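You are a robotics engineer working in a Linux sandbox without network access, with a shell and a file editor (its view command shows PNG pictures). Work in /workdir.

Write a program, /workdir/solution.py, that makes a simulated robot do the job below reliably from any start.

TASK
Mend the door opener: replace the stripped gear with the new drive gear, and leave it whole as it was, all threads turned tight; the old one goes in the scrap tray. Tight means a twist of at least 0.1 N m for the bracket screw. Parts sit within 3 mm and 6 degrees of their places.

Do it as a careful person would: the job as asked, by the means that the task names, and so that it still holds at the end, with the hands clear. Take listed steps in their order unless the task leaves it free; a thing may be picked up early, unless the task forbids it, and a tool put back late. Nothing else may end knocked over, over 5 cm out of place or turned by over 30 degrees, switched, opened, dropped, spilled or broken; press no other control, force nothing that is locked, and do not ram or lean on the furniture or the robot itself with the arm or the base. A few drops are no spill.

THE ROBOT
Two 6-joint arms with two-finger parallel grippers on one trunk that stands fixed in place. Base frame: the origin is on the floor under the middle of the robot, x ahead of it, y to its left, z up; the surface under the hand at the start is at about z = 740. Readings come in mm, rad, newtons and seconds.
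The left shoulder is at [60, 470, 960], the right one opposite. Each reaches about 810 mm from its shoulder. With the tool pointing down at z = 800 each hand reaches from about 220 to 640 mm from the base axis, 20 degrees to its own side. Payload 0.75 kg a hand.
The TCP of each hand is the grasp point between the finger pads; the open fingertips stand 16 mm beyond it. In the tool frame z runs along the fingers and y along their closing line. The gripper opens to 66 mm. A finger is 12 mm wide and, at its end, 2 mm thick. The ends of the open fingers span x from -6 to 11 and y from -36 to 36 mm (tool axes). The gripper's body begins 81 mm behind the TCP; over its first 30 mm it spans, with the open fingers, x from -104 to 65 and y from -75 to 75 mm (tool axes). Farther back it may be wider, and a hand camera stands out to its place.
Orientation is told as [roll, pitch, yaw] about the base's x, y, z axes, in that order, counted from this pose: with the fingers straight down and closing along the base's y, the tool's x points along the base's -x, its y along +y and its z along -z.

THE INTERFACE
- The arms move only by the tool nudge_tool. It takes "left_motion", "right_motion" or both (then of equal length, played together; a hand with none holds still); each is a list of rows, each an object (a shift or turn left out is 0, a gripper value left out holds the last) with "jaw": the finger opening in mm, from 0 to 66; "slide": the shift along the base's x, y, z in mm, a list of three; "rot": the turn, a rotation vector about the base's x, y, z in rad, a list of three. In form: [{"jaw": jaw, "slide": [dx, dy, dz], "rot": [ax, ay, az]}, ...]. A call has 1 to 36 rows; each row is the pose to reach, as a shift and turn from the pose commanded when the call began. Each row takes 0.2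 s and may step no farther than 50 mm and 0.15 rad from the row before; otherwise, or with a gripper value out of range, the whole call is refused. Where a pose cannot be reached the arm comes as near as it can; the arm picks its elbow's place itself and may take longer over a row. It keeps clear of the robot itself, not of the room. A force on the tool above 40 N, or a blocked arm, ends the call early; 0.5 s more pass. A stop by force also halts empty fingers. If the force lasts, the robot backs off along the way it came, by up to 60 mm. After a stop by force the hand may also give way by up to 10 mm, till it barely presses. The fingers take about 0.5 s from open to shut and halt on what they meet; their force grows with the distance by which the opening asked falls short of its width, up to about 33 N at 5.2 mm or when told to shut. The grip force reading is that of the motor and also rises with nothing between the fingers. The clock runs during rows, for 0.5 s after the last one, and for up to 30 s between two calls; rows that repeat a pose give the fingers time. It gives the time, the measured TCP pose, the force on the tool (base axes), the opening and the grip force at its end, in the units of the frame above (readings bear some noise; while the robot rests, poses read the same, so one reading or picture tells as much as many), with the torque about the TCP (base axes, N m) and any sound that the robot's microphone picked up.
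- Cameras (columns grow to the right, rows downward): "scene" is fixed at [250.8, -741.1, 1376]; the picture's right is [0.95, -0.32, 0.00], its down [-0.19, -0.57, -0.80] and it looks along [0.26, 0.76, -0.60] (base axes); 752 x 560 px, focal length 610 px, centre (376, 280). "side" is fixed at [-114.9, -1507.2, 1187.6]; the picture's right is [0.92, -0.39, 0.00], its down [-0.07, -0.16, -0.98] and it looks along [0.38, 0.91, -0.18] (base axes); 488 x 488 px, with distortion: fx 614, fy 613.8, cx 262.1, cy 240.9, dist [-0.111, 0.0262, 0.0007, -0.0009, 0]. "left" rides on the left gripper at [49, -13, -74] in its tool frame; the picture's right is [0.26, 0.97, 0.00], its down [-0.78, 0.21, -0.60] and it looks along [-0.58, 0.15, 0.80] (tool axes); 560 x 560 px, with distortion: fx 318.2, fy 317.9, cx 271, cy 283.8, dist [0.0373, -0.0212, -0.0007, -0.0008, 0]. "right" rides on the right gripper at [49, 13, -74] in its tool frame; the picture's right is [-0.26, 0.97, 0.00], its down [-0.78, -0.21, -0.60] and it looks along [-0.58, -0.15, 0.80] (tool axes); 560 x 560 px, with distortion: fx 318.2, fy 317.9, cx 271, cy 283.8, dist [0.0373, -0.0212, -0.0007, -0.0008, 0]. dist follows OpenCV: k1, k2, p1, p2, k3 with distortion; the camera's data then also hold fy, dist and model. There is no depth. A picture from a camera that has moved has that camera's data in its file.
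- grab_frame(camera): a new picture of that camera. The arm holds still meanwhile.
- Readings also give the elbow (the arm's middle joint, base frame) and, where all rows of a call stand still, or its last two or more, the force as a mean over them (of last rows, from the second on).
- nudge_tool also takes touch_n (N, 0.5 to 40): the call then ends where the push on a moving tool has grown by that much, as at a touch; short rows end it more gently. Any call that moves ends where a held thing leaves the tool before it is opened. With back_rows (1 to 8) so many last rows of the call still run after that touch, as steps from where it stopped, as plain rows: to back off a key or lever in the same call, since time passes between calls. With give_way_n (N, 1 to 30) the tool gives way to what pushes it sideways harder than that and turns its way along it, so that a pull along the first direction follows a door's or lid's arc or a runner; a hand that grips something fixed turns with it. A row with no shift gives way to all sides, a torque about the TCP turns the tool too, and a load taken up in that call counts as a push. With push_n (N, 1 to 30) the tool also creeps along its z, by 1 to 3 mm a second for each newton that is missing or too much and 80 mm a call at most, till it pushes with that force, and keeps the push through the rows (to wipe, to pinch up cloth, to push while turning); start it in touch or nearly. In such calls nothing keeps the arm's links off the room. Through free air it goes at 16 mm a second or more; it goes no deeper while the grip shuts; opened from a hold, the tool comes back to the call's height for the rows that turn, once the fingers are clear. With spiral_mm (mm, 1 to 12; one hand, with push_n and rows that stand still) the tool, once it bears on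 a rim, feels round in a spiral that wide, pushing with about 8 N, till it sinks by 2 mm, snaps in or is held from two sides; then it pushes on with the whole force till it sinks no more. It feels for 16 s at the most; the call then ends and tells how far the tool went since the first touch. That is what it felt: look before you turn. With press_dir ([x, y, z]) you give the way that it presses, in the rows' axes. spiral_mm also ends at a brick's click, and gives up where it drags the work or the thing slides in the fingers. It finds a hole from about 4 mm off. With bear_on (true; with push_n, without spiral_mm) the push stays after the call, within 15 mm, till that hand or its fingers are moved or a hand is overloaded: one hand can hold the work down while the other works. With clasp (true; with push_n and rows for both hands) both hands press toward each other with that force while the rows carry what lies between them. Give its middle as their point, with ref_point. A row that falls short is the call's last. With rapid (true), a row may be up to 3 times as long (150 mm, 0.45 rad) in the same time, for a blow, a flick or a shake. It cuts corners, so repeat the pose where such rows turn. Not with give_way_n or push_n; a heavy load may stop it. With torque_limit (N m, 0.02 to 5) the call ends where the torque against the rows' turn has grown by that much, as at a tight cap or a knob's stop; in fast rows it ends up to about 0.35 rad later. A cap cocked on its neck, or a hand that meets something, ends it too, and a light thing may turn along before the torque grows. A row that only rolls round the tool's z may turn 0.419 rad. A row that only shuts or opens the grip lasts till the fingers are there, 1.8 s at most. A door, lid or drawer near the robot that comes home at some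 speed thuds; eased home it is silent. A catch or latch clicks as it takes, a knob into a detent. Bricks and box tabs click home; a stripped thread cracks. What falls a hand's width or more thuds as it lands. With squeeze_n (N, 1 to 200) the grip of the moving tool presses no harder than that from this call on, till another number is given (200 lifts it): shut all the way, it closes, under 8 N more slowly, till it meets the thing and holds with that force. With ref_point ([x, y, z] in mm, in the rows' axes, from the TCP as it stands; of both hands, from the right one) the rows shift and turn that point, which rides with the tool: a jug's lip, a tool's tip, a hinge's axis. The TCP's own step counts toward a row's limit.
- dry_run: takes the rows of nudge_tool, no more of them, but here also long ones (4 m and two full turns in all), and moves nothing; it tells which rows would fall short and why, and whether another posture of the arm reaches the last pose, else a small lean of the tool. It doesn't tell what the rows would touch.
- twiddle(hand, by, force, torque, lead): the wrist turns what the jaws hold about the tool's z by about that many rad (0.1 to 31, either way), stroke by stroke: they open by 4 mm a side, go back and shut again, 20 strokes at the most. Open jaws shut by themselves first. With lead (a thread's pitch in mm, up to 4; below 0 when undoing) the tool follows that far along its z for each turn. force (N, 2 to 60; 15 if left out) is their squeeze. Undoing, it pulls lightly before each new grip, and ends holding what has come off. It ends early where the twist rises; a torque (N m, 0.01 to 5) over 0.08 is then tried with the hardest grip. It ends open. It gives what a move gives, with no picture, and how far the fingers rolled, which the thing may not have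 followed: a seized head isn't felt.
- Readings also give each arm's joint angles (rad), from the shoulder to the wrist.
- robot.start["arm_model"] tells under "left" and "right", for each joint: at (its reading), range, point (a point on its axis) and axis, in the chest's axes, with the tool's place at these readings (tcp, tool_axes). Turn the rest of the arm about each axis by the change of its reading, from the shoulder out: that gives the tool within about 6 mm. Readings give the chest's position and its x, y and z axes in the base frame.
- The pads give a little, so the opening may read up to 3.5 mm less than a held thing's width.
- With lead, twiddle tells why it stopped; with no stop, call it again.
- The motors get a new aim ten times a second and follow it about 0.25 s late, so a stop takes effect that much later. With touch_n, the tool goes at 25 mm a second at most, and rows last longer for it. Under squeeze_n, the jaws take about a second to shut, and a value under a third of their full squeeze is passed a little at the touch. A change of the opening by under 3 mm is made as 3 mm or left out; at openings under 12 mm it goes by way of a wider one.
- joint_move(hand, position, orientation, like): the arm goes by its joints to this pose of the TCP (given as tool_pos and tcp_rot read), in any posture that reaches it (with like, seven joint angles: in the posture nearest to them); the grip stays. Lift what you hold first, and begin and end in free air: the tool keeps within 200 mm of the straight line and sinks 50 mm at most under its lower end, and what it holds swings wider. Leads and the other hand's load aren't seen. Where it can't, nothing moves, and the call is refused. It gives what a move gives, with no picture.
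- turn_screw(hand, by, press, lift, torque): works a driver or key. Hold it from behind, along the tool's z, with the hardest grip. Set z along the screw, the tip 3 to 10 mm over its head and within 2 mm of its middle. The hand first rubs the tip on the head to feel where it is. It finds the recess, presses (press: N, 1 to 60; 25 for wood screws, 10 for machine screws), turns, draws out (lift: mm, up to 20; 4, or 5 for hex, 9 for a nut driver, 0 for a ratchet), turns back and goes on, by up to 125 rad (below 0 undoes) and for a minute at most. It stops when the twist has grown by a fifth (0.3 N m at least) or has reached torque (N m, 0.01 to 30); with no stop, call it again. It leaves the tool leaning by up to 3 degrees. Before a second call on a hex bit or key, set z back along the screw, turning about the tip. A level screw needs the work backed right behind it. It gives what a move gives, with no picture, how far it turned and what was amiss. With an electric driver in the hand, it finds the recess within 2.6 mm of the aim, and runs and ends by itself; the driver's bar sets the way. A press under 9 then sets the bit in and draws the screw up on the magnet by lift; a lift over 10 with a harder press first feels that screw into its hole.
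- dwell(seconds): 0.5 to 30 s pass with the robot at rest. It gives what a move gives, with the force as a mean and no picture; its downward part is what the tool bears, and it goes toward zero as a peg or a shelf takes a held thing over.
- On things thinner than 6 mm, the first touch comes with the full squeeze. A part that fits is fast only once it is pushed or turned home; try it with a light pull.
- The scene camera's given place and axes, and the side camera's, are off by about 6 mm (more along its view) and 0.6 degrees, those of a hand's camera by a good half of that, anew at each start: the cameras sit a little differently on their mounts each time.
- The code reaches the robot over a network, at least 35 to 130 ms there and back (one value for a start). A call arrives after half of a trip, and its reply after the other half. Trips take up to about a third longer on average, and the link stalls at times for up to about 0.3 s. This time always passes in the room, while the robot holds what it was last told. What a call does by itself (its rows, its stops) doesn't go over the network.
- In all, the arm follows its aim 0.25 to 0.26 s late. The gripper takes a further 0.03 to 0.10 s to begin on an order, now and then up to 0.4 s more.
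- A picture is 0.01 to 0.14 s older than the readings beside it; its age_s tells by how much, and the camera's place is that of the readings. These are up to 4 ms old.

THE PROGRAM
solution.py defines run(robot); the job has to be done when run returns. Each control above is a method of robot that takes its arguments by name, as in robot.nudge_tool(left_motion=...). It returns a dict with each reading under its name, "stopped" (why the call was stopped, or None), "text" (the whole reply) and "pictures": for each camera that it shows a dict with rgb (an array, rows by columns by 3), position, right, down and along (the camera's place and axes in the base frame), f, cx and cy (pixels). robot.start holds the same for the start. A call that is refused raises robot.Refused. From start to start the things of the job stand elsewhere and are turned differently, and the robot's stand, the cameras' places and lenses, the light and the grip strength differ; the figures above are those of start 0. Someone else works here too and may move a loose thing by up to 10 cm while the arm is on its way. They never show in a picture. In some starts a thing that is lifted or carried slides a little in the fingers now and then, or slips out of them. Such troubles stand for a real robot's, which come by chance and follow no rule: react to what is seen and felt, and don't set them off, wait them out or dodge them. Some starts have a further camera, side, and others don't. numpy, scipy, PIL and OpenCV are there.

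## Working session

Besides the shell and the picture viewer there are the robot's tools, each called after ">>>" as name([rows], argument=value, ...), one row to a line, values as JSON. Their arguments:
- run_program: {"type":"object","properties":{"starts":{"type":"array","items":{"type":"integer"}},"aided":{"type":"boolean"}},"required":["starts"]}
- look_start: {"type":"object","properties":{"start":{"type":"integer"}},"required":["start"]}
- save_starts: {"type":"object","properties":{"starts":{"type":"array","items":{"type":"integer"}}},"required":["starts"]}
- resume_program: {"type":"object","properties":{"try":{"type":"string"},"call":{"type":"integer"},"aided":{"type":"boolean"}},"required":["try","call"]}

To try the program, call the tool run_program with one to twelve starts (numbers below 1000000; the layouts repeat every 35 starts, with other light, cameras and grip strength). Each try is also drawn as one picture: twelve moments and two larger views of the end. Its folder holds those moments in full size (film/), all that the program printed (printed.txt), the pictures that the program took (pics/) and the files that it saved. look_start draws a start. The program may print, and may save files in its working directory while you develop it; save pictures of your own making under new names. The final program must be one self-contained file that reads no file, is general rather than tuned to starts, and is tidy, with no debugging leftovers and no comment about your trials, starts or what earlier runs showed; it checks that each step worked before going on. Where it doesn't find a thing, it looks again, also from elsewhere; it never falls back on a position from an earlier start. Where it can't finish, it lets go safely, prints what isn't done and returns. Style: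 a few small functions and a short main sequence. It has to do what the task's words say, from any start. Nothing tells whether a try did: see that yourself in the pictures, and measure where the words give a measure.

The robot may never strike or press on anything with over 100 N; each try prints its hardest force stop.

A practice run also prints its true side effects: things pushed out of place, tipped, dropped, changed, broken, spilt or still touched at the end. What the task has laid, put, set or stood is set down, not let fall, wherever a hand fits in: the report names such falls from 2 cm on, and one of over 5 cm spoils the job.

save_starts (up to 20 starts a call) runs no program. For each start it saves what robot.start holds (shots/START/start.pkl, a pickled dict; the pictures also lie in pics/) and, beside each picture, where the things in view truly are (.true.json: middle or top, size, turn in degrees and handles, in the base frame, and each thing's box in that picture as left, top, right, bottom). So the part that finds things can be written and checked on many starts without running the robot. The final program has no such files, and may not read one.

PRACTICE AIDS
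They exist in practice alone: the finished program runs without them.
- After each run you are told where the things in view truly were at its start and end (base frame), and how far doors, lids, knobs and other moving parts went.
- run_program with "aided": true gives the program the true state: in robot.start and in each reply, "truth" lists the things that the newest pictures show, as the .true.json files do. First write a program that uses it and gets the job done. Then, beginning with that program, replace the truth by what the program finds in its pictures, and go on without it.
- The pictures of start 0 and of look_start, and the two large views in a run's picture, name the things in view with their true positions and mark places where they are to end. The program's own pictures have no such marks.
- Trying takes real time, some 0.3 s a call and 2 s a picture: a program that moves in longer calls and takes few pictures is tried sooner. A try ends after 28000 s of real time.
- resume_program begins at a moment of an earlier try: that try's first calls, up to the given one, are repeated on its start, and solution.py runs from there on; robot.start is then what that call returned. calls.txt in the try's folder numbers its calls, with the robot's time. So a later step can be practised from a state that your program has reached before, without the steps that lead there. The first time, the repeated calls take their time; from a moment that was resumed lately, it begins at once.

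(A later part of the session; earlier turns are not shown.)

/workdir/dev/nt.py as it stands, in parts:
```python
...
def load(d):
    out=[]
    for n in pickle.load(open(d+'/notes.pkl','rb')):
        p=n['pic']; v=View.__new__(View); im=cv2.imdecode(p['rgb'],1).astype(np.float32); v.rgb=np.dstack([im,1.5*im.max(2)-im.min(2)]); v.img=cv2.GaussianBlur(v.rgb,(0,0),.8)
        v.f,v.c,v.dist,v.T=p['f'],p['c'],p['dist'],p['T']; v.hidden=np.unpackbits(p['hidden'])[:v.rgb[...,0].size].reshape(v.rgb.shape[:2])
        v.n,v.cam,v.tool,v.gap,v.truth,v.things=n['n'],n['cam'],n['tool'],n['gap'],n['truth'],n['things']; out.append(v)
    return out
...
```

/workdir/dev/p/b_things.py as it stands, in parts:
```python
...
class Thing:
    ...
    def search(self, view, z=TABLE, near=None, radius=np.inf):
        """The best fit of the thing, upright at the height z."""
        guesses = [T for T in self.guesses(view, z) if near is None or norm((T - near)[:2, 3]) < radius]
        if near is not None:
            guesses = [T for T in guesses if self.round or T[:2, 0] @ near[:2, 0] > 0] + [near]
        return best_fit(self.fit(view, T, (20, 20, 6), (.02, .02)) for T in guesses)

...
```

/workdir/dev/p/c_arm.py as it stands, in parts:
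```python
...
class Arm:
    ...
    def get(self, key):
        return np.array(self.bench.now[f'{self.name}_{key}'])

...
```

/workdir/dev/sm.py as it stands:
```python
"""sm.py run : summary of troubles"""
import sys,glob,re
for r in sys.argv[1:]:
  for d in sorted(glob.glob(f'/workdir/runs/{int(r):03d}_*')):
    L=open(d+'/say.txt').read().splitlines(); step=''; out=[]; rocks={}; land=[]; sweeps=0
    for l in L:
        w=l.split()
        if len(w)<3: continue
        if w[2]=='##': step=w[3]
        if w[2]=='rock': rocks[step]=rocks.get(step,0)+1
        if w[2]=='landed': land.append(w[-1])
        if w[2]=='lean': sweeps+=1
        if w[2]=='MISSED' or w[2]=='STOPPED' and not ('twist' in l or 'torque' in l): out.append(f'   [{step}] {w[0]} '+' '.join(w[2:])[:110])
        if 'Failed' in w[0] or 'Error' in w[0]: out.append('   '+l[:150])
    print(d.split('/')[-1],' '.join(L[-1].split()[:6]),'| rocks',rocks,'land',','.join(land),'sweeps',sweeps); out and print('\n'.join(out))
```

>>> run_program(starts=[0,1,3,7,10,11], aided=true)

```text
start 0: the program ran to its end; ended at 1100 s after 636 calls; force stops 0; side effects: none; picture: runs/053_start0/film.png
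truly, at the start (base frame, mm): new drive gear middle [483.0, 324.0, 755.0], turned -6.0 degrees; bearing bracket middle [450.0, -40.0, 818.0], turned -90.0 degrees; chain sprocket middle [450.0, -40.0, 833.0], turned -90.0 degrees; bracket screw middle [450.0, -98.0, 811.0], turned -90.0 degrees; shaft cap middle [450.0, -40.0, 851.0], turned -90.0 degrees; stripped gear middle [450.0, -40.0, 789.0], turned -90.0 degrees; scrap tray inside top [547.0, -323.0, 744.0], turned 4.0 degrees; cross screwdriver middle [424.0, -339.0, 848.0], turned -96.0 degrees; screw block middle [408.0, -278.0, 775.0], turned -78.0 degrees; scrap tray middle [547.0, -323.0, 754.0], turned -86.0 degrees
truly, at the end (base frame, mm): new drive gear middle [450.0, -40.0, 789.0], turned -36.0 degrees; bearing bracket middle [450.0, -41.0, 818.0], turned -89.0 degrees; chain sprocket middle [450.0, -40.0, 833.0], turned -102.0 degrees; bracket screw middle [450.0, 18.0, 811.0], turned 148.0 degrees; bracket screw middle [450.0, -98.0, 811.0], turned -142.0 degrees; shaft cap middle [450.0, -40.0, 851.0], turned -95.0 degrees; stripped gear middle [553.0, -320.0, 759.0], turned -120.0 degrees; scrap tray inside top [547.0, -323.0, 744.0], turned 4.0 degrees; cross screwdriver middle [422.0, -337.0, 848.0], turned -64.0 degrees; screw block middle [409.0, -278.0, 775.0], turned -77.0 degrees; scrap tray middle [547.0, -323.0, 754.0], turned -86.0 degrees
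 636  1100 ## end 17 cpu 25.51

start 1: the program ran to its end; ended at 1224 s after 705 calls; force stops 0; side effects: none; picture: runs/053_start1/film.png
truly, at the start (base frame, mm): new drive gear middle [377.0, 179.0, 755.0], turned -69.0 degrees; bearing bracket middle [450.0, -90.0, 818.0], turned -90.0 degrees; chain sprocket middle [450.0, -90.0, 833.0], turned -90.0 degrees; bracket screw middle [450.0, -32.0, 811.0], turned -90.0 degrees; bracket screw middle [450.0, -148.0, 811.0], turned -90.0 degrees; shaft cap middle [450.0, -90.0, 851.0], turned -90.0 degrees; stripped gear middle [450.0, -90.0, 789.0], turned -90.0 degrees; scrap tray inside top [601.0, -303.0, 744.0], turned 0.0 degrees; cross screwdriver middle [458.0, -364.0, 848.0], turned -91.0 degrees; screw block middle [437.0, -304.0, 775.0], turned -73.0 degrees
truly, at the end (base frame, mm): new drive gear middle [449.0, -90.0, 789.0], turned -159.0 degrees; bearing bracket middle [450.0, -90.0, 818.0], turned -89.0 degrees; chain sprocket middle [450.0, -90.0, 833.0], turned -96.0 degrees; bracket screw middle [450.0, -32.0, 811.0], turned -150.0 degrees; bracket screw middle [450.0, -148.0, 811.0], turned -159.0 degrees; shaft cap middle [450.0, -90.0, 852.0], turned -109.0 degrees; stripped gear middle [604.0, -302.0, 759.0], turned -77.0 degrees; scrap tray inside top [601.0, -303.0, 744.0], turned 0.0 degrees; cross screwdriver middle [457.0, -362.0, 848.0], turned -79.0 degrees; screw block middle [437.0, -304.0, 775.0], turned -73.0 degrees
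 705  1224 ## end 17 cpu 29.89

start 3: the program ran to its end; ended at 521 s after 311 calls; force stops 0; side effects: none; picture: runs/053_start3/film.png
truly, at the start (base frame, mm): new drive gear middle [480.0, 429.0, 755.0], turned -46.0 degrees; bearing bracket middle [450.0, 60.0, 818.0], turned -90.0 degrees; chain sprocket middle [450.0, 60.0, 833.0], turned -90.0 degrees; bracket screw middle [450.0, 118.0, 811.0], turned -90.0 degrees; bracket screw middle [450.0, 2.0, 811.0], turned -90.0 degrees; shaft cap middle [450.0, 60.0, 851.0], turned -90.0 degrees; stripped gear middle [450.0, 60.0, 789.0], turned -90.0 degrees; scrap tray inside top [545.0, -194.0, 744.0], turned 16.0 degrees; cross screwdriver middle [352.0, -187.0, 848.0], turned -95.0 degrees; screw block middle [334.0, -126.0, 775.0], turned -77.0 degrees; scrap tray middle [545.0, -194.0, 754.0], turned -74.0 degrees
truly, at the end (base frame, mm): new drive gear middle [480.0, 429.0, 755.0], turned -46.0 degrees; bearing bracket middle [450.0, 60.0, 818.0], turned -91.0 degrees; chain sprocket middle [331.0, 167.0, 748.0], turned -86.0 degrees; bracket screw middle [450.0, 118.0, 817.0], turned -143.0 degrees; bracket screw middle [444.0, -1.0, 819.0], turned 165.0 degrees; shaft cap middle [340.0, 61.0, 748.0], turned -97.0 degrees; stripped gear middle [450.0, 60.0, 789.0], turned -90.0 degrees; scrap tray inside top [545.0, -194.0, 744.0], turned 16.0 degrees; screw block middle [334.0, -126.0, 775.0], turned -77.0 degrees; cross screwdriver middle [352.0, -187.0, 848.0], turned -95.0 degrees; scrap tray middle [545.0, -194.0, 754.0], turned -74.0 degrees; leaflet middle [787.0, 200.0, 873.0], turned -88.0 degrees
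<run_path>.Failed: a screw is not in its hole
 311   520 ## FAILED in 4

start 7: the program ran to its end; ended at 1565 s after 892 calls; force stops 0; side effects: none; picture: runs/053_start7/film.png
truly, at the start (base frame, mm): new drive gear middle [641.0, 381.0, 755.0], turned -109.0 degrees; bearing bracket middle [450.0, -40.0, 818.0], turned -90.0 degrees; chain sprocket middle [450.0, -40.0, 833.0], turned -90.0 degrees; bracket screw middle [450.0, -98.0, 811.0], turned -90.0 degrees; shaft cap middle [450.0, -40.0, 851.0], turned -90.0 degrees; stripped gear middle [450.0, -40.0, 789.0], turned -90.0 degrees; scrap tray inside top [575.0, -323.0, 744.0], turned -16.0 degrees; cross screwdriver middle [345.0, -405.0, 848.0], turned -97.0 degrees; screw block middle [330.0, -343.0, 775.0], turned -79.0 degrees; leaflet middle [692.0, 30.0, 873.0], turned -89.0 degrees; scrap tray middle [575.0, -323.0, 754.0], turned -106.0 degrees
truly, at the end (base frame, mm): new drive gear middle [451.0, -40.0, 789.0], turned -177.0 degrees; bearing bracket middle [450.0, -39.0, 818.0], turned -91.0 degrees; chain sprocket middle [450.0, -40.0, 833.0], turned -99.0 degrees; bracket screw middle [450.0, 18.0, 811.0], turned 145.0 degrees; bracket screw middle [450.0, -98.0, 811.0], turned -139.0 degrees; shaft cap middle [450.0, -40.0, 851.0], turned -63.0 degrees; stripped gear middle [581.0, -317.0, 759.0], turned -160.0 degrees; scrap tray inside top [575.0, -323.0, 744.0], turned -16.0 degrees; cross screwdriver middle [341.0, -403.0, 848.0], turned -59.0 degrees; screw block middle [331.0, -343.0, 775.0], turned -79.0 degrees; scrap tray middle [575.0, -323.0, 754.0], turned -106.0 degrees
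 892  1565 ## end 17 cpu 58.52

start 10: the program ran to its end; ended at 240 s after 191 calls; force stops 0; side effects: none; picture: runs/053_start10/film.png
truly, at the start (base frame, mm): new drive gear middle [523.0, 304.0, 755.0], turned 75.0 degrees; bearing bracket middle [400.0, 10.0, 818.0], turned -90.0 degrees; chain sprocket middle [400.0, 10.0, 833.0], turned -90.0 degrees; bracket screw middle [400.0, 68.0, 811.0], turned -90.0 degrees; bracket screw middle [400.0, -48.0, 811.0], turned -90.0 degrees; shaft cap middle [400.0, 10.0, 851.0], turned -90.0 degrees; stripped gear middle [400.0, 10.0, 789.0], turned -90.0 degrees; scrap tray inside top [634.0, -214.0, 744.0], turned -9.0 degrees; cross screwdriver middle [335.0, -335.0, 848.0], turned -112.0 degrees; screw block middle [337.0, -271.0, 775.0], turned -94.0 degrees; scrap tray middle [634.0, -214.0, 754.0], turned -99.0 degrees
truly, at the end (base frame, mm): new drive gear middle [523.0, 304.0, 755.0], turned 75.0 degrees; bearing bracket middle [400.0, 10.0, 818.0], turned -90.0 degrees; chain sprocket middle [269.0, 117.0, 748.0], turned -94.0 degrees; bracket screw middle [400.0, 68.0, 811.0], turned -90.0 degrees; bracket screw middle [400.0, -48.0, 811.0], turned -90.0 degrees; shaft cap middle [284.0, 5.0, 748.0], turned -101.0 degrees; stripped gear middle [400.0, 10.0, 789.0], turned -90.0 degrees; scrap tray inside top [634.0, -214.0, 744.0], turned -9.0 degrees; cross screwdriver middle [335.0, -335.0, 848.0], turned -112.0 degrees; screw block middle [337.0, -271.0, 775.0], turned -94.0 degrees; leaflet middle [776.0, 105.0, 873.0], turned -97.0 degrees; scrap tray middle [634.0, -214.0, 754.0], turned -99.0 degrees
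<run_path>.Failed: a screw is not in its hole
 191   240 ## FAILED in 3

start 11: the program ran to its end; ended at 1200 s after 730 calls; force stops 0; side effects: none; picture: runs/053_start11/film.png
truly, at the start (base frame, mm): new drive gear middle [670.0, 300.0, 755.0], turned -31.0 degrees; bearing bracket middle [450.0, -90.0, 818.0], turned -90.0 degrees; chain sprocket middle [450.0, -90.0, 833.0], turned -90.0 degrees; bracket screw middle [450.0, -32.0, 811.0], turned -90.0 degrees; bracket screw middle [450.0, -148.0, 811.0], turned -90.0 degrees; shaft cap middle [450.0, -90.0, 851.0], turned -90.0 degrees; stripped gear middle [450.0, -90.0, 789.0], turned -90.0 degrees; scrap tray inside top [519.0, -331.0, 744.0], turned -7.0 degrees; cross screwdriver middle [352.0, -446.0, 848.0], turned -130.0 degrees; screw block middle [373.0, -386.0, 775.0], turned -112.0 degrees
truly, at the end (base frame, mm): new drive gear middle [450.0, -90.0, 789.0], turned -141.0 degrees; bearing bracket middle [450.0, -89.0, 818.0], turned -89.0 degrees; chain sprocket middle [450.0, -90.0, 833.0], turned -101.0 degrees; bracket screw middle [450.0, -32.0, 811.0], turned 135.0 degrees; bracket screw middle [450.0, -148.0, 811.0], turned 158.0 degrees; shaft cap middle [450.0, -90.0, 852.0], turned -110.0 degrees; stripped gear middle [517.0, -333.0, 759.0], turned -78.0 degrees; scrap tray inside top [519.0, -331.0, 744.0], turned -7.0 degrees; cross screwdriver middle [344.0, -444.0, 848.0], turned -61.0 degrees; screw block middle [373.0, -386.0, 775.0], turned -113.0 degrees; scrap tray middle [519.0, -331.0, 754.0], turned -97.0 degrees
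 730  1200 ## end 17 cpu 30.89
```

```bash
cd /workdir/dev; python3 sm.py 53 | cut -c1-170; for s in 0 1 11; do sed -n '/## 1 /,/in hand/p' ../runs/053_start$s/say.txt | grep -E "pinched|ease"; sed -n '/## 15/,$p' ../runs/053_start$s/say.txt | grep -v route | tail -n 12 | cut -c1-150; done; python3 - <<'E'
import pickle,glob,re,collections
for d in sorted(glob.glob('/workdir/runs/053*')):
    for i,n,kw,r in pickle.load(open(d+'/log.pkl','rb')):
        for l in r['text'].split('\n'):
            if re.search('sound|click|thud|crack|heard|micro',l): print(d[-7:],i,l[:150])
E
```

```text
053_start0 636 1100 ## end 17 cpu | rocks {'7': 2, '14': 1, '15': 2} land 5,6,3,9,8,2,12 sweeps 2
   [9] 392 STOPPED stopped in row 13 (right hand): the held thing left the tool; the commanded pose is now the measured o
   [10] 449 STOPPED stopped in row 11 (left hand): the held thing left the tool; the commanded pose is now the measured on
053_start1 705 1224 ## end 17 cpu | rocks {'7': 2, '15': 1} land 16,10,12,20,5,6,6 sweeps 2
   [6] 258 MISSED the scrap tray is not where it was
   [9] 428 STOPPED stopped in row 11 (right hand): the held thing left the tool; the commanded pose is now the measured o
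   [10] 495 STOPPED stopped in row 11 (right hand): the held thing left the tool; the commanded pose is now the measured o
053_start10 191 240 ## FAILED in 3 | rocks {} land  sweeps 0
   [3] 100 MISSED a screw is not in its hole
   [3] 115 MISSED a screw is not in its hole
   [3] 130 MISSED a screw is not in its hole
   [3] 145 MISSED a screw is not in its hole
   [3] 161 MISSED a screw is not in its hole
   [3] 176 MISSED a screw is not in its hole
   [3] 191 MISSED a screw is not in its hole
   <run_path>.Failed: a screw is not in its hole
053_start11 730 1200 ## end 17 cpu | rocks {'7': 1, '8': 1, '14': 1, '15': 1} land 12,11,10,9,14,10,9,10 sweeps 3
   [9] 422 STOPPED stopped in row 2 (right hand): the held thing left the tool; the commanded pose is now the measured on
   [10] 479 STOPPED stopped in row 12 (right hand): the held thing left the tool; the commanded pose is now the measured o
053_start3 311 520 ## FAILED in 4 | rocks {} land  sweeps 0
   [2] 50 STOPPED stopped in row 7 (left hand): the held thing left the tool; the commanded pose is now the measured one
   [2] 51 MISSED the sprocket is not in the hand
   [4] 227 MISSED a screw is not in its hole
   [4] 241 MISSED a screw is not in its hole
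   [4] 255 MISSED a screw is not in its hole
   [4] 269 MISSED a screw is not in its hole
   [4] 283 MISSED a screw is not in its hole
   [4] 297 MISSED a screw is not in its hole
   [4] 311 MISSED a screw is not in its hole
   <run_path>.Failed: a screw is not in its hole
053_start7 892 1565 ## end 17 cpu | rocks {'5': 1, '7': 1, '8': 1, '14': 20, '15': 2} land 15,7,9,10,4,11,11,9,6 sweeps 2
   [7] 301 MISSED the new gear has moved
   [8] 362 MISSED the opener is not in view
   [8] 366 MISSED the opener is not in view
   [9] 441 STOPPED stopped in row 19 (right hand): the held thing left the tool; the commanded pose is now the measured o
   [10] 468 STOPPED stopped in row 11 (left hand): the held thing left the tool; the commanded pose is now the measured on
   [10] 491 STOPPED stopped in row 11 (left hand): the held thing left the tool; the commanded pose is now the measured on
   [10] 504 STOPPED stopped in row 11 (left hand): the held thing left the tool; the commanded pose is now the measured on
   [10] 542 STOPPED stopped in row 17 (left hand): the held thing left the tool; the commanded pose is now the measured on
   [14] 674 STOPPED stopped in row 10 (right hand): the held thing left the tool; the commanded pose is now the measured o
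   [14] 675 MISSED the right arm was stopped on its way
   [14] 696 MISSED the sprocket is not where it was
   [14] 755 MISSED the sprocket does not go down
   [14] 788 MISSED the sprocket does not go down
   [15] 857 MISSED the shaft cap is not where it was
  20    33 pinched shaft cap [ 0.18 -0.04 -1.02] 22.4 [3.8 5.2 9. ]
  21    35    ease [ -0.76  -1.31 -26.52] [-0.1  0.7 -3.3]
  22    37    ease [  0.2   -0.59 -14.15] [ 8.9  9.4 -1.4]
  23    39    ease [-0.62 -1.59 -5.44] [ 1.   1.1 -4.2]
  24    41    ease [-0.95 -1.17 -0.73] [ 3.   4.5 -2.6]
 624  1077     land [ 0.01 -0.22  4.41]
 625  1078     landed [ 0.2   0.24 -4.79] [-7.4 -6.2  1. ] 12
 626  1080    ease [-0.29  1.27  6.55] [4.3 5.7 6.7]
 627  1084     rock [ 0.1   1.37 10.05] [-7.3 -8.3 -0.2]
 628  1086    ease [-0.03  1.56  6.56] [-5.3 -5.  10.1]
 629  1090     rock [-0.99  0.57 -1.25] [-7.8 -8.7  2.2]
 631  1092 pressed [-0.8   0.72 -1.32] [-7.9 -8.4  9.2]
 634  1095   locate right [ 0.03  0.11 -0.12] [ 0. -0.  0.] 0.85 [0.21 0.23 0.25]
 634  1095 spot on shaft shaft cap [-1.36  0.38 -0.6 ] [-0.02 -0.03 -0.  ] 1.00
 634  1095    * shaft cap [450.0, -40.0, 851.0] -95.00 0
 634  1095 ## 16 clear the hands
 636  1100 ## end 17 cpu 25.51
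  23    36 pinched shaft cap [-0.9  -0.48 -1.68] 22.8 [3.5 3.5 0.2]
  24    38    ease [ -0.84  -0.6  -25.58] [ 1.6  1.8 -4.8]
  25    40    ease [ -0.67  -0.6  -15.78] [ 1.9  1.6 -3.8]
  26    42    ease [-1.2  -0.93 -5.78] [ 1.1  1.3 -4.8]
  27    44    ease [-1.02 -0.74  0.22] [ 0.3 -0.2 -4.1]
 694  1203     land [-1.45 -1.18  2.97]
 695  1204     land [-0.36 -0.21  2.96]
 696  1206     landed [ 0.71  0.82 -3.54] [-2.2 -2.   1.9] 6
 697  1208    ease [0.86 1.72 5.83] [5.4 6.8 5.8]
 698  1211     rock [0.34 1.59 9.11] [-8.1 -7.4  0.3]
 699  1214    ease [-0.76  0.9   0.44] [-6.5 -5.5  5.5]
 700  1214 pressed [-0.66  1.01  0.34] [-9.9 -8.9  8.7]
 703  1218   locate right [-0.46 -0.05  0.18] [-0.05  0.01  0.04] 0.84 [0.23 0.25 0.27]
 703  1218 spot on shaft shaft cap [-1.25  0.07 -0.11] [0.01 0.   0.  ] 0.87
 703  1218    * shaft cap [450.0, -90.0, 852.0] -109.00 0
 703  1218 ## 16 clear the hands
 705  1224 ## end 17 cpu 29.89
  20    32 pinched shaft cap [-0.65  0.96 -1.47] 22.9 [-3.1 -2.3  3.7]
  21    34    ease [ -0.34   0.53 -24.24] [ 3.6  3.1 -3.7]
  22    36    ease [ -1.4    0.02 -14.99] [-0.2  1.  -4.9]
  23    38    ease [-1.83 -1.46 -5.86] [ 1.   0.7 -2.6]
  24    39    ease [-1.6  -0.51 -0.5 ] [-0.3  0.  -4. ]
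 719  1181     land [-0.42  0.34  1.37]
 720  1182     land [ 0.33 -0.09  1.42]
 721  1184     landed [ 2.11  1.4  -2.99] [-1.2  0.2  2.3] 10
 722  1186    ease [2.49 1.82 8.71] [7.1 6.1 6.8]
 723  1190     rock [0.46 0.92 9.84] [-8.1 -7.1 -0.6]
 724  1192    ease [0.24 0.7  0.83] [-5.9 -4.5  6.1]
 725  1192 pressed [0.24 0.79 0.73] [-1.1  0.2  8.4]
 728  1196   locate right [-0.2   0.19 -0.17] [0.02 0.   0.03] 0.74 [0.25 0.24 0.22]
 728  1196 spot on shaft shaft cap [-0.57 -0.51 -0.43] [ 0.  0. -0.] 1.00
 728  1196    * shaft cap [450.0, -90.0, 852.0] -110.00 0
 728  1196 ## 16 clear the hands
 730  1200 ## end 17 cpu 30.89
_start0 21 heard: pop
_start0 629 heard: snap
_start1 24 heard: pop
start10 40 heard: pop
start11 21 heard: pop
_start3 25 heard: pop
_start7 27 heard: pop
_start7 886 heard: snap
```

```bash
cd /workdir/dev; sed -n '/## 3 /,$p' ../runs/053_start10/say.txt | grep -v -E "route|\* " | head -20 | cut -c1-150; echo; sed -n '/## 2 /,/## 3/p' ../runs/053_start3/say.txt | grep -v -E "route|locate" | head -30 | cut -c1-150;  sed -n '/## 4 /,$p' ../runs/053_start3/say.txt | grep -v -E "route|locate|118.0" | head -44 | cut -c1-150; python3 - <<'E'
import pickle
for i,n,kw,r in pickle.load(open('/workdir/runs/053_start0/log.pkl','rb')):
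    if i==629: print([k for k in r], r.get('heard'))
E
```

```text
  87   128 ## 3 undo the left screw
  94   136   locate left [-1.61  6.3  -0.68] [ 1.34  0.32 -0.23] 0.70 [0.21 0.25 0.47]
  94   136   head [-0.4  -0.    0.57] 1.00 True
  96   139   locate left [-1.45 -0.41  0.99] [-0.24  0.21 -0.39] 0.39 [0.29 0.31 0.26]
  96   139   head [-0.4  -0.    0.57] 0.00 False
  98   140   locate left [ 0.02 -0.03  0.66] [-0.17 -0.04  0.26] 0.51 [0.21 0.39 0.23]
  98   140   head [0. 0. 3.] 0.00 True
 100   142   locate left [1.54 0.22 0.51] [-0.07 -0.12 -0.46] 0.35 [0.23 0.49 0.34]
 100   142   head [0.2  0.02 4.11] 0.13 False
 100   142 MISSED a screw is not in its hole
 102   144   locate left [-0.29 -0.96  0.55] [-1.04 -0.04 -0.16] 0.93 [0.82 0.71 0.36]
 109   153   locate left [-1.01  2.26 -0.51] [ 0.23 -0.08 -0.24] 0.80 [0.21 0.23 0.4 ]
 109   153   head [-0.39 -0.04  0.75] 1.00 True
 111   155   locate left [-1.53 -0.17 -0.52] [-0.07  0.32 -0.48] 0.39 [0.29 0.37 0.25]
 111   155   head [-0.39 -0.04  0.75] 0.00 False
 113   156   locate left [0.13 0.06 0.02] [-0.03  0.06  0.15] 0.52 [0.22 0.33 0.18]
 113   156   head [0. 0. 3.] 0.00 True
 115   158   locate left [1.03 0.11 0.39] [-0.06 -0.09 -0.71] 0.19 [0.32 0.45 0.31]
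 115   158   head [ 0.01 -0.07  2.93] 0.06 False
 115   158 MISSED a screw is not in its hole

  39    62 ## 2 take off the sprocket
  39    62 free spot sprocket 21.64 [318. 164. 740.]
  39    62 choose sprocket left cost 2.40 tilt 0.00 [442.  55. 825.] 0.00 48 [318. 164. 740.] -0.00 24
  44    70 spot on shaft sprocket [-0.62  0.4   0.43] [-0.01  0.01  0.  ] 0.79
  44    70    * chain sprocket [450.0, 60.0, 833.0] -90.00 0
  48    76 pinched sprocket [-0.5  -0.52 -0.64] 22.6 [ 2.3 -2.4  0.3]
  49    78    ease [ -0.27   0.37 -37.96] [ 0.6 -0.7 -5.2]
  50    81 STOPPED stopped in row 7 (left hand): the held thing left the tool; the commanded pose is now the measured one [443.44  53.9  872.99] 0.0
  51    82    ease [  0.43   0.67 -25.2 ] [ 5.9 -6.5 -0.5]
  51    82 MISSED the sprocket is not in the hand
  55    85 spot on shaft sprocket [ 0.06  0.55 -0.11] [0.02 0.02 0.  ] 0.73
  55    85    * chain sprocket [450.0, 60.0, 833.0] -83.00 0
  57    88 free spot sprocket 21.64 [318. 164. 740.]
  57    88 choose sprocket left cost 2.40 tilt 0.00 [442.  55. 825.] 0.00 48 [318. 164. 740.] -0.00 24
  60    94 spot on shaft sprocket [-0.01  0.63 -0.02] [0.01 0.01 0.  ] 0.72
  60    94    * chain sprocket [450.0, 60.0, 833.0] -83.00 0
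  63    99 pinched sprocket [ 0.28 -0.63  0.49] 22.3 [ 8.1 -7.8  5.3]
  64   101    ease [ -0.04  -0.01 -37.36] [ 2.8 -2.2 -5.4]
  65   103    ease [  0.1   -0.05 -29.28] [ 4.7 -4.8 -6.1]
  66   105    ease [ -0.68   0.84 -17.5 ] [-0.3  0.6 -4.6]
  67   107    ease [-0.28  0.47 -4.81] [-0.5  0.7 -5.1]
  68   109    ease [-0.46  0.74 -0.11] [ 1.4 -2.1 -3.9]
  72   115 in hand sprocket [ 0.51 -0.12 -0.25] [-0.15  0.58  0.  ] 0.94 at [317.83 164.84 770.93] 22.3
  72   115    * chain sprocket [329.0, 169.0, 778.0] -86.00 0
  73   118    ease [-0.46  0.5  17.49] [-1.5  1.4  1.6]
  74   120    ease [ 1.44 -0.62  2.93] [ 0.1 -0.6  1. ]
  76   121 pressed [ 1.99 -1.07  1.53] [-1.3  2.4 11.3]
  79   124 spot sprocket [ 1.34 -1.95  2.23] [0.03 0.28 0.  ] 0.66
  79   124    * chain sprocket [331.0, 167.0, 748.0] -86.00 0
  79   124 ## 3 undo the left screw
 150   265 ## 4 undo the right screw
 158   280   head [-0.03 -0.16  0.61] 1.00 True
 158   280    * bracket screw [450.0, 2.0, 811.0] -90.00 0
 160   283   head [ 0.01 -0.03  0.42] 1.00 True
 160   283    * bracket screw [450.0, 2.0, 811.0] -90.00 0
 165   292   stroke [0.38 0.61 1.19] [0.04 0.4  2.18] [8.3 8.3 1.6] 9.0
 170   304   stroke [-0.46  0.55  0.26] [0.44 0.65 0.62] [-4.2 -4.6  5.1] 9.3
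 175   316   stroke [-0.32  0.4   0.2 ] [0.8  0.74 0.61] [ 5.4  5.6 11.7] 9.6
 180   329   stroke [-0.76  0.66  0.31] [0.26 0.44 0.8 ] [-2.4 -2.1  5.4] 9.3
 185   341   stroke [ 0.54 -0.24  0.36] [0.15 0.51 0.89] [1.4 0.3 9.3] 9.6
 190   353   stroke [-0.41 -0.18  0.28] [0.04 0.23 0.7 ] [-6.6 -6.6  4.7] 9.6
 195   366   stroke [ 0.49 -0.52  0.1 ] [0.25 1.02 1.07] [-6.5 -9.5  5.8] 9.3
 200   378   stroke [-0.14  0.44  0.47] [-0.14  0.9   0.56] [-8.1 -8.9  5.1] 9.6
 204   382   head [0.31 0.23 5.95] 1.00 True
 204   382    * bracket screw [450.0, 2.0, 817.0] -83.00 0
 206   384   head [0.41 0.08 6.28] 1.00 True
 206   384    * bracket screw [450.0, 2.0, 817.0] -83.00 0
 211   394   stroke [-1.68  1.41  0.22] [-0.46 -0.57  0.82] [ 2.   2.5 -0.9] 9.6
 216   406   stroke [1.48 1.75 4.27] [-0.09 -0.54  1.64] [-5.3 -5.9  1.1] 3.2
 221   410   head [-0.08 -0.23  1.06] 0.19 True
 221   410    * bracket screw [444.0, -1.0, 819.0] 165.00 65
 223   413   head [-0.08 -0.34  1.25] 0.12 True
 223   413    * bracket screw [444.0, -1.0, 819.0] 165.00 65
 225   414   head [-0.01  0.01  2.96] 0.12 True
 225   414    * bracket screw [444.0, -1.0, 819.0] 165.00 65
 227   416   head [ 0.07 -0.12  2.63] 0.06 True
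 227   416    * bracket screw [444.0, -1.0, 819.0] 165.00 65
 227   416 MISSED a screw is not in its hole
 235   428   head [-0.   -0.08  2.31] 0.12 True
 235   428    * bracket screw [444.0, -1.0, 819.0] 165.00 65
 237   430   head [-0.21 -0.34  2.63] 0.31 True
 237   430    * bracket screw [444.0, -1.0, 819.0] 165.00 65
 239   432   head [-0.03 -0.04  2.83] 0.12 True
 239   432    * bracket screw [444.0, -1.0, 819.0] 165.00 65
 241   433   head [-0.   -0.14  2.46] 0.06 True
 241   433    * bracket screw [444.0, -1.0, 819.0] 165.00 65
 241   433 MISSED a screw is not in its hole
 249   446   head [-0.06 -0.07  2.45] 0.25 True
 249   446    * bracket screw [444.0, -1.0, 819.0] 165.00 65
 251   448   head [-0.07 -0.2   2.69] 0.25 True
 251   448    * bracket screw [444.0, -1.0, 819.0] 165.00 65
 253   449   head [-0.03 -0.05  2.83] 0.12 True
 253   449    * bracket screw [444.0, -1.0, 819.0] 165.00 65
 255   451   head [ 0.04 -0.2   2.41] 0.06 True
['stopped', 'text', 'clock', 'left_tool_pos', 'left_tcp_rot', 'left_ft_force', 'left_moment', 'left_finger_gap', 'left_gripper_force', 'left_joint angles', 'left_elbow', 'right_tool_pos', 'right_tcp_rot', 'right_ft_force', 'right_moment', 'right_finger_gap', 'right_gripper_force', 'right_joint angles', 'right_elbow', "right joints allow a turn about the tool's z of", 'chest position', 'chest axes', 'heard', 'truth'] snap
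```

```bash
cd /workdir/dev; sed -n '/## 14 /,$p' ../runs/053_start7/say.txt | grep -v -E "route|locate|land \[|rock" | cut -c1-150 | head -120
```

```text
 671  1160    ease [  0.09  -2.01 -21.7 ] [ 1.5  4.1 -6.5]
 672  1162    ease [ -0.77  -2.63 -10.9 ] [ 0.7  0.3 -4.2]
 673  1164    ease [-0.05 -3.08 -1.05] [ 1.3  2.1 -4.7]
 674  1167 STOPPED stopped in row 10 (right hand): the held thing left the tool; the commanded pose is now the measured one [404.39 -25.34 905.8 ] 0.0
 675  1168 MISSED the right arm was stopped on its way
 710  1237    ease [   0.53   -3.79 -113.56] [ 0.2  0.5 -5.9]
 711  1239    ease [   0.55   -2.92 -106.34] [ 1.4  4.3 -6.6]
 712  1241    ease [  -0.21   -3.74 -101.03] [  3.2   3.5 -10.6]
 713  1243    ease [  -0.89   -5.42 -100.75] [  6.6   8.1 -11.4]
 715  1249    ease [  0.08  -3.62 -68.9 ] [ 0.1 -0.1 -5.5]
 716  1251    ease [  0.68  -3.56 -61.17] [ 0.2  0.  -4.9]
 717  1253    ease [  1.34  -2.27 -51.31] [ 3.7  5.2 -4. ]
 718  1255    ease [  0.58  -3.96 -42.59] [ 1.7  2.7 -5.2]
 719  1257    ease [  0.37  -3.52 -34.07] [ 0.7  1.1 -5.2]
 720  1259    ease [  0.31  -4.28 -26.19] [ 0.8  1.3 -4.3]
 721  1261    ease [  0.23  -3.39 -17.23] [ 0.8  0.  -5.9]
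 722  1263    ease [ 1.67 -3.26 -6.39] [ 1.5  2.7 -4.4]
 723  1265    ease [ 1.02 -3.85 -3.33] [ 1.   0.7 -5.8]
 724  1268 peek [  4.47 -58.72   3.41] -0.70
 740  1286     landed [ 0.7   0.72 -2.  ] [0.5 0.4 2.1] 11
 741  1288    ease [ 1.4   1.31 17.24] [-5.8 -5.6  6.1]
 742  1290    ease [ 2.31  2.11 16.15] [-4.3 -4.2 16. ]
 744  1296    ease [ 4.69  4.4  13.25] [ 0.4  1.3 10.6]
 746  1302    ease [ 5.77  5.55 10.76] [ 3.3  3.7 12.8]
 748  1308    ease [ 5.64  5.44 10.57] [4.3 4.1 8.9]
 750  1314    ease [ 5.64  5.63 10.54] [ 4.6  4.6 11.3]
 752  1320    ease [ 5.73  5.7  10.48] [0.5 0.1 9.4]
 754  1324 pressed [ 5.48  5.33 10.76] [ 2.7  1.6 10.9]
 758  1334 peek [30.68 57.14  0.43] -0.70
 774  1352     landed [ 1.12  1.18 -1.38] [-1.2 -1.5  2.1] 11
 775  1354    ease [ 4.07  3.38 22.83] [4.  4.8 5.9]
 776  1356    ease [ 5.64  4.6  20.46] [5.3 5.8 8.5]
 778  1362    ease [ 5.18  5.43 11.02] [ 2.9  4.3 12.7]
 780  1368    ease [ 5.49  5.75 10.15] [0.8 0.  8. ]
 782  1374    ease [ 5.29  5.58 10.24] [5.3 5.6 8.4]
 784  1380    ease [ 5.44  5.66 10.13] [ 5.2  5.8 11. ]
 786  1386    ease [ 5.27  5.47 10.27] [4.6 3.8 7. ]
 787  1390 pressed [ 5.16  5.51 10.37] [-1.3 -0.4  9.4]
 796  1406    ease [ 1.67  1.76 16.68] [0.7 2.  2.8]
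 797  1408    ease [2.   2.98 7.71] [0.  0.1 7.5]
 798  1410    ease [3.63 5.32 7.28] [-1.9 -3.8 14.7]
 800  1415    ease [5.04 6.5  7.29] [ 0.8  0.4 11.6]
 802  1421    ease [4.37 5.37 6.67] [-1.6 -2.3 13.5]
 804  1427    ease [5.   5.36 6.57] [-1.5 -2.9 12.5]
 806  1433    ease [3.72 4.96 6.37] [-2.1 -2.9 12.5]
 808  1439    ease [4.   4.06 6.26] [-2.3 -1.9 10.8]
 809  1443 pressed [3.96 3.94 5.96] [-4.5 -6.8 16.5]
 822  1459    ease [  0.46  -1.84 -20.33] [ 0.2  1.1 -5.6]
 823  1461    ease [ 0.69 -1.35 -5.89] [ 2.4  3.3 -4.7]
 824  1463    ease [-0.25 -2.2   2.45] [-0.5  0.4 -5.3]
 826  1468 peek [ 0.94 51.95  4.79] -0.80
 841  1485     landed [ 0.56  0.52 -1.43] [2.2 1.2 2. ] 9
 842  1487    ease [ 0.91  1.96 24.99] [6.6 6.6 5.9]
 844  1492    ease [-0.12  0.13 15.93] [-6.4 -7.1  0.8]
 845  1494    ease [-0.17 -0.03 11.75] [-10.3 -10.3  10.4]
 846  1496    ease [-0.5  -0.47  2.71] [-4.4 -4.5  4.6]
 848  1498 pressed [-0.29 -0.31 -0.89] [-2.1 -3.1  8.2]
 851  1502 ## 15 put the cap back
 851  1502 choose shaft cap right cost 16.23 tilt 8.02 [354. -39. 739.] -0.00 24 [464. -39. 842.] 0.00 59
 856  1508 spot shaft cap [0. 0. 0.] [0. 0. 0.] 0.00
 856  1508    * shaft cap [289.0, -123.0, 748.0] -56.00 0
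 857  1508 find shaft cap [ 297.53 -108.14  739.69] 0.91
 857  1508 MISSED the shaft cap is not where it was
 859  1512 choose shaft cap right cost 16.23 tilt 8.02 [ 298. -108.  740.] 0.00 42 [464. -39. 842.] 0.00 59
 862  1516 spot shaft cap [  6.89 -17.89  -3.25] [  0.08  -0.03 -90.  ] 1.00
 862  1516    * shaft cap [289.0, -123.0, 748.0] -56.00 0
 867  1524 pinched shaft cap [0.07 0.05 1.14] 22.4 [-0.7 -1.4  1.3]
 868  1526    ease [ -0.44  -0.67 -18.38] [ 0.9  0.4 -5.2]
 869  1528    ease [-0.35 -0.96 -3.38] [-0.1 -0.4 -4.6]
 870  1531 peek [31.05 53.05  2.57] -1.03
 873  1533 in hand shaft cap [-0.4  -0.09  0.47] [ 0.01  0.1  -0.  ] 1.00 at [462.83 -40.31 867.36] 22.4
 873  1533    * shaft cap [451.0, -40.0, 877.0] -66.00 1
 882  1544     landed [ 0.52  0.31 -5.08] [-6.2 -7.6  0.3] 6
 883  1546    ease [0.48 0.62 6.52] [4.2 6.  6.6]
 885  1552    ease [-0.06  0.51  6.12] [-5.7 -6.6  9.4]
 887  1556 pressed [-0.16 -0.29 -2.24] [-7.8 -8.4  7.9]
 890  1560 spot on shaft shaft cap [-1.14 -1.02 -1.23] [ 0.01 -0.    0.  ] 0.91
 890  1560    * shaft cap [450.0, -40.0, 851.0] -63.00 0
 890  1560 ## 16 clear the hands
 892  1565 ## end 17 cpu 58.52
```

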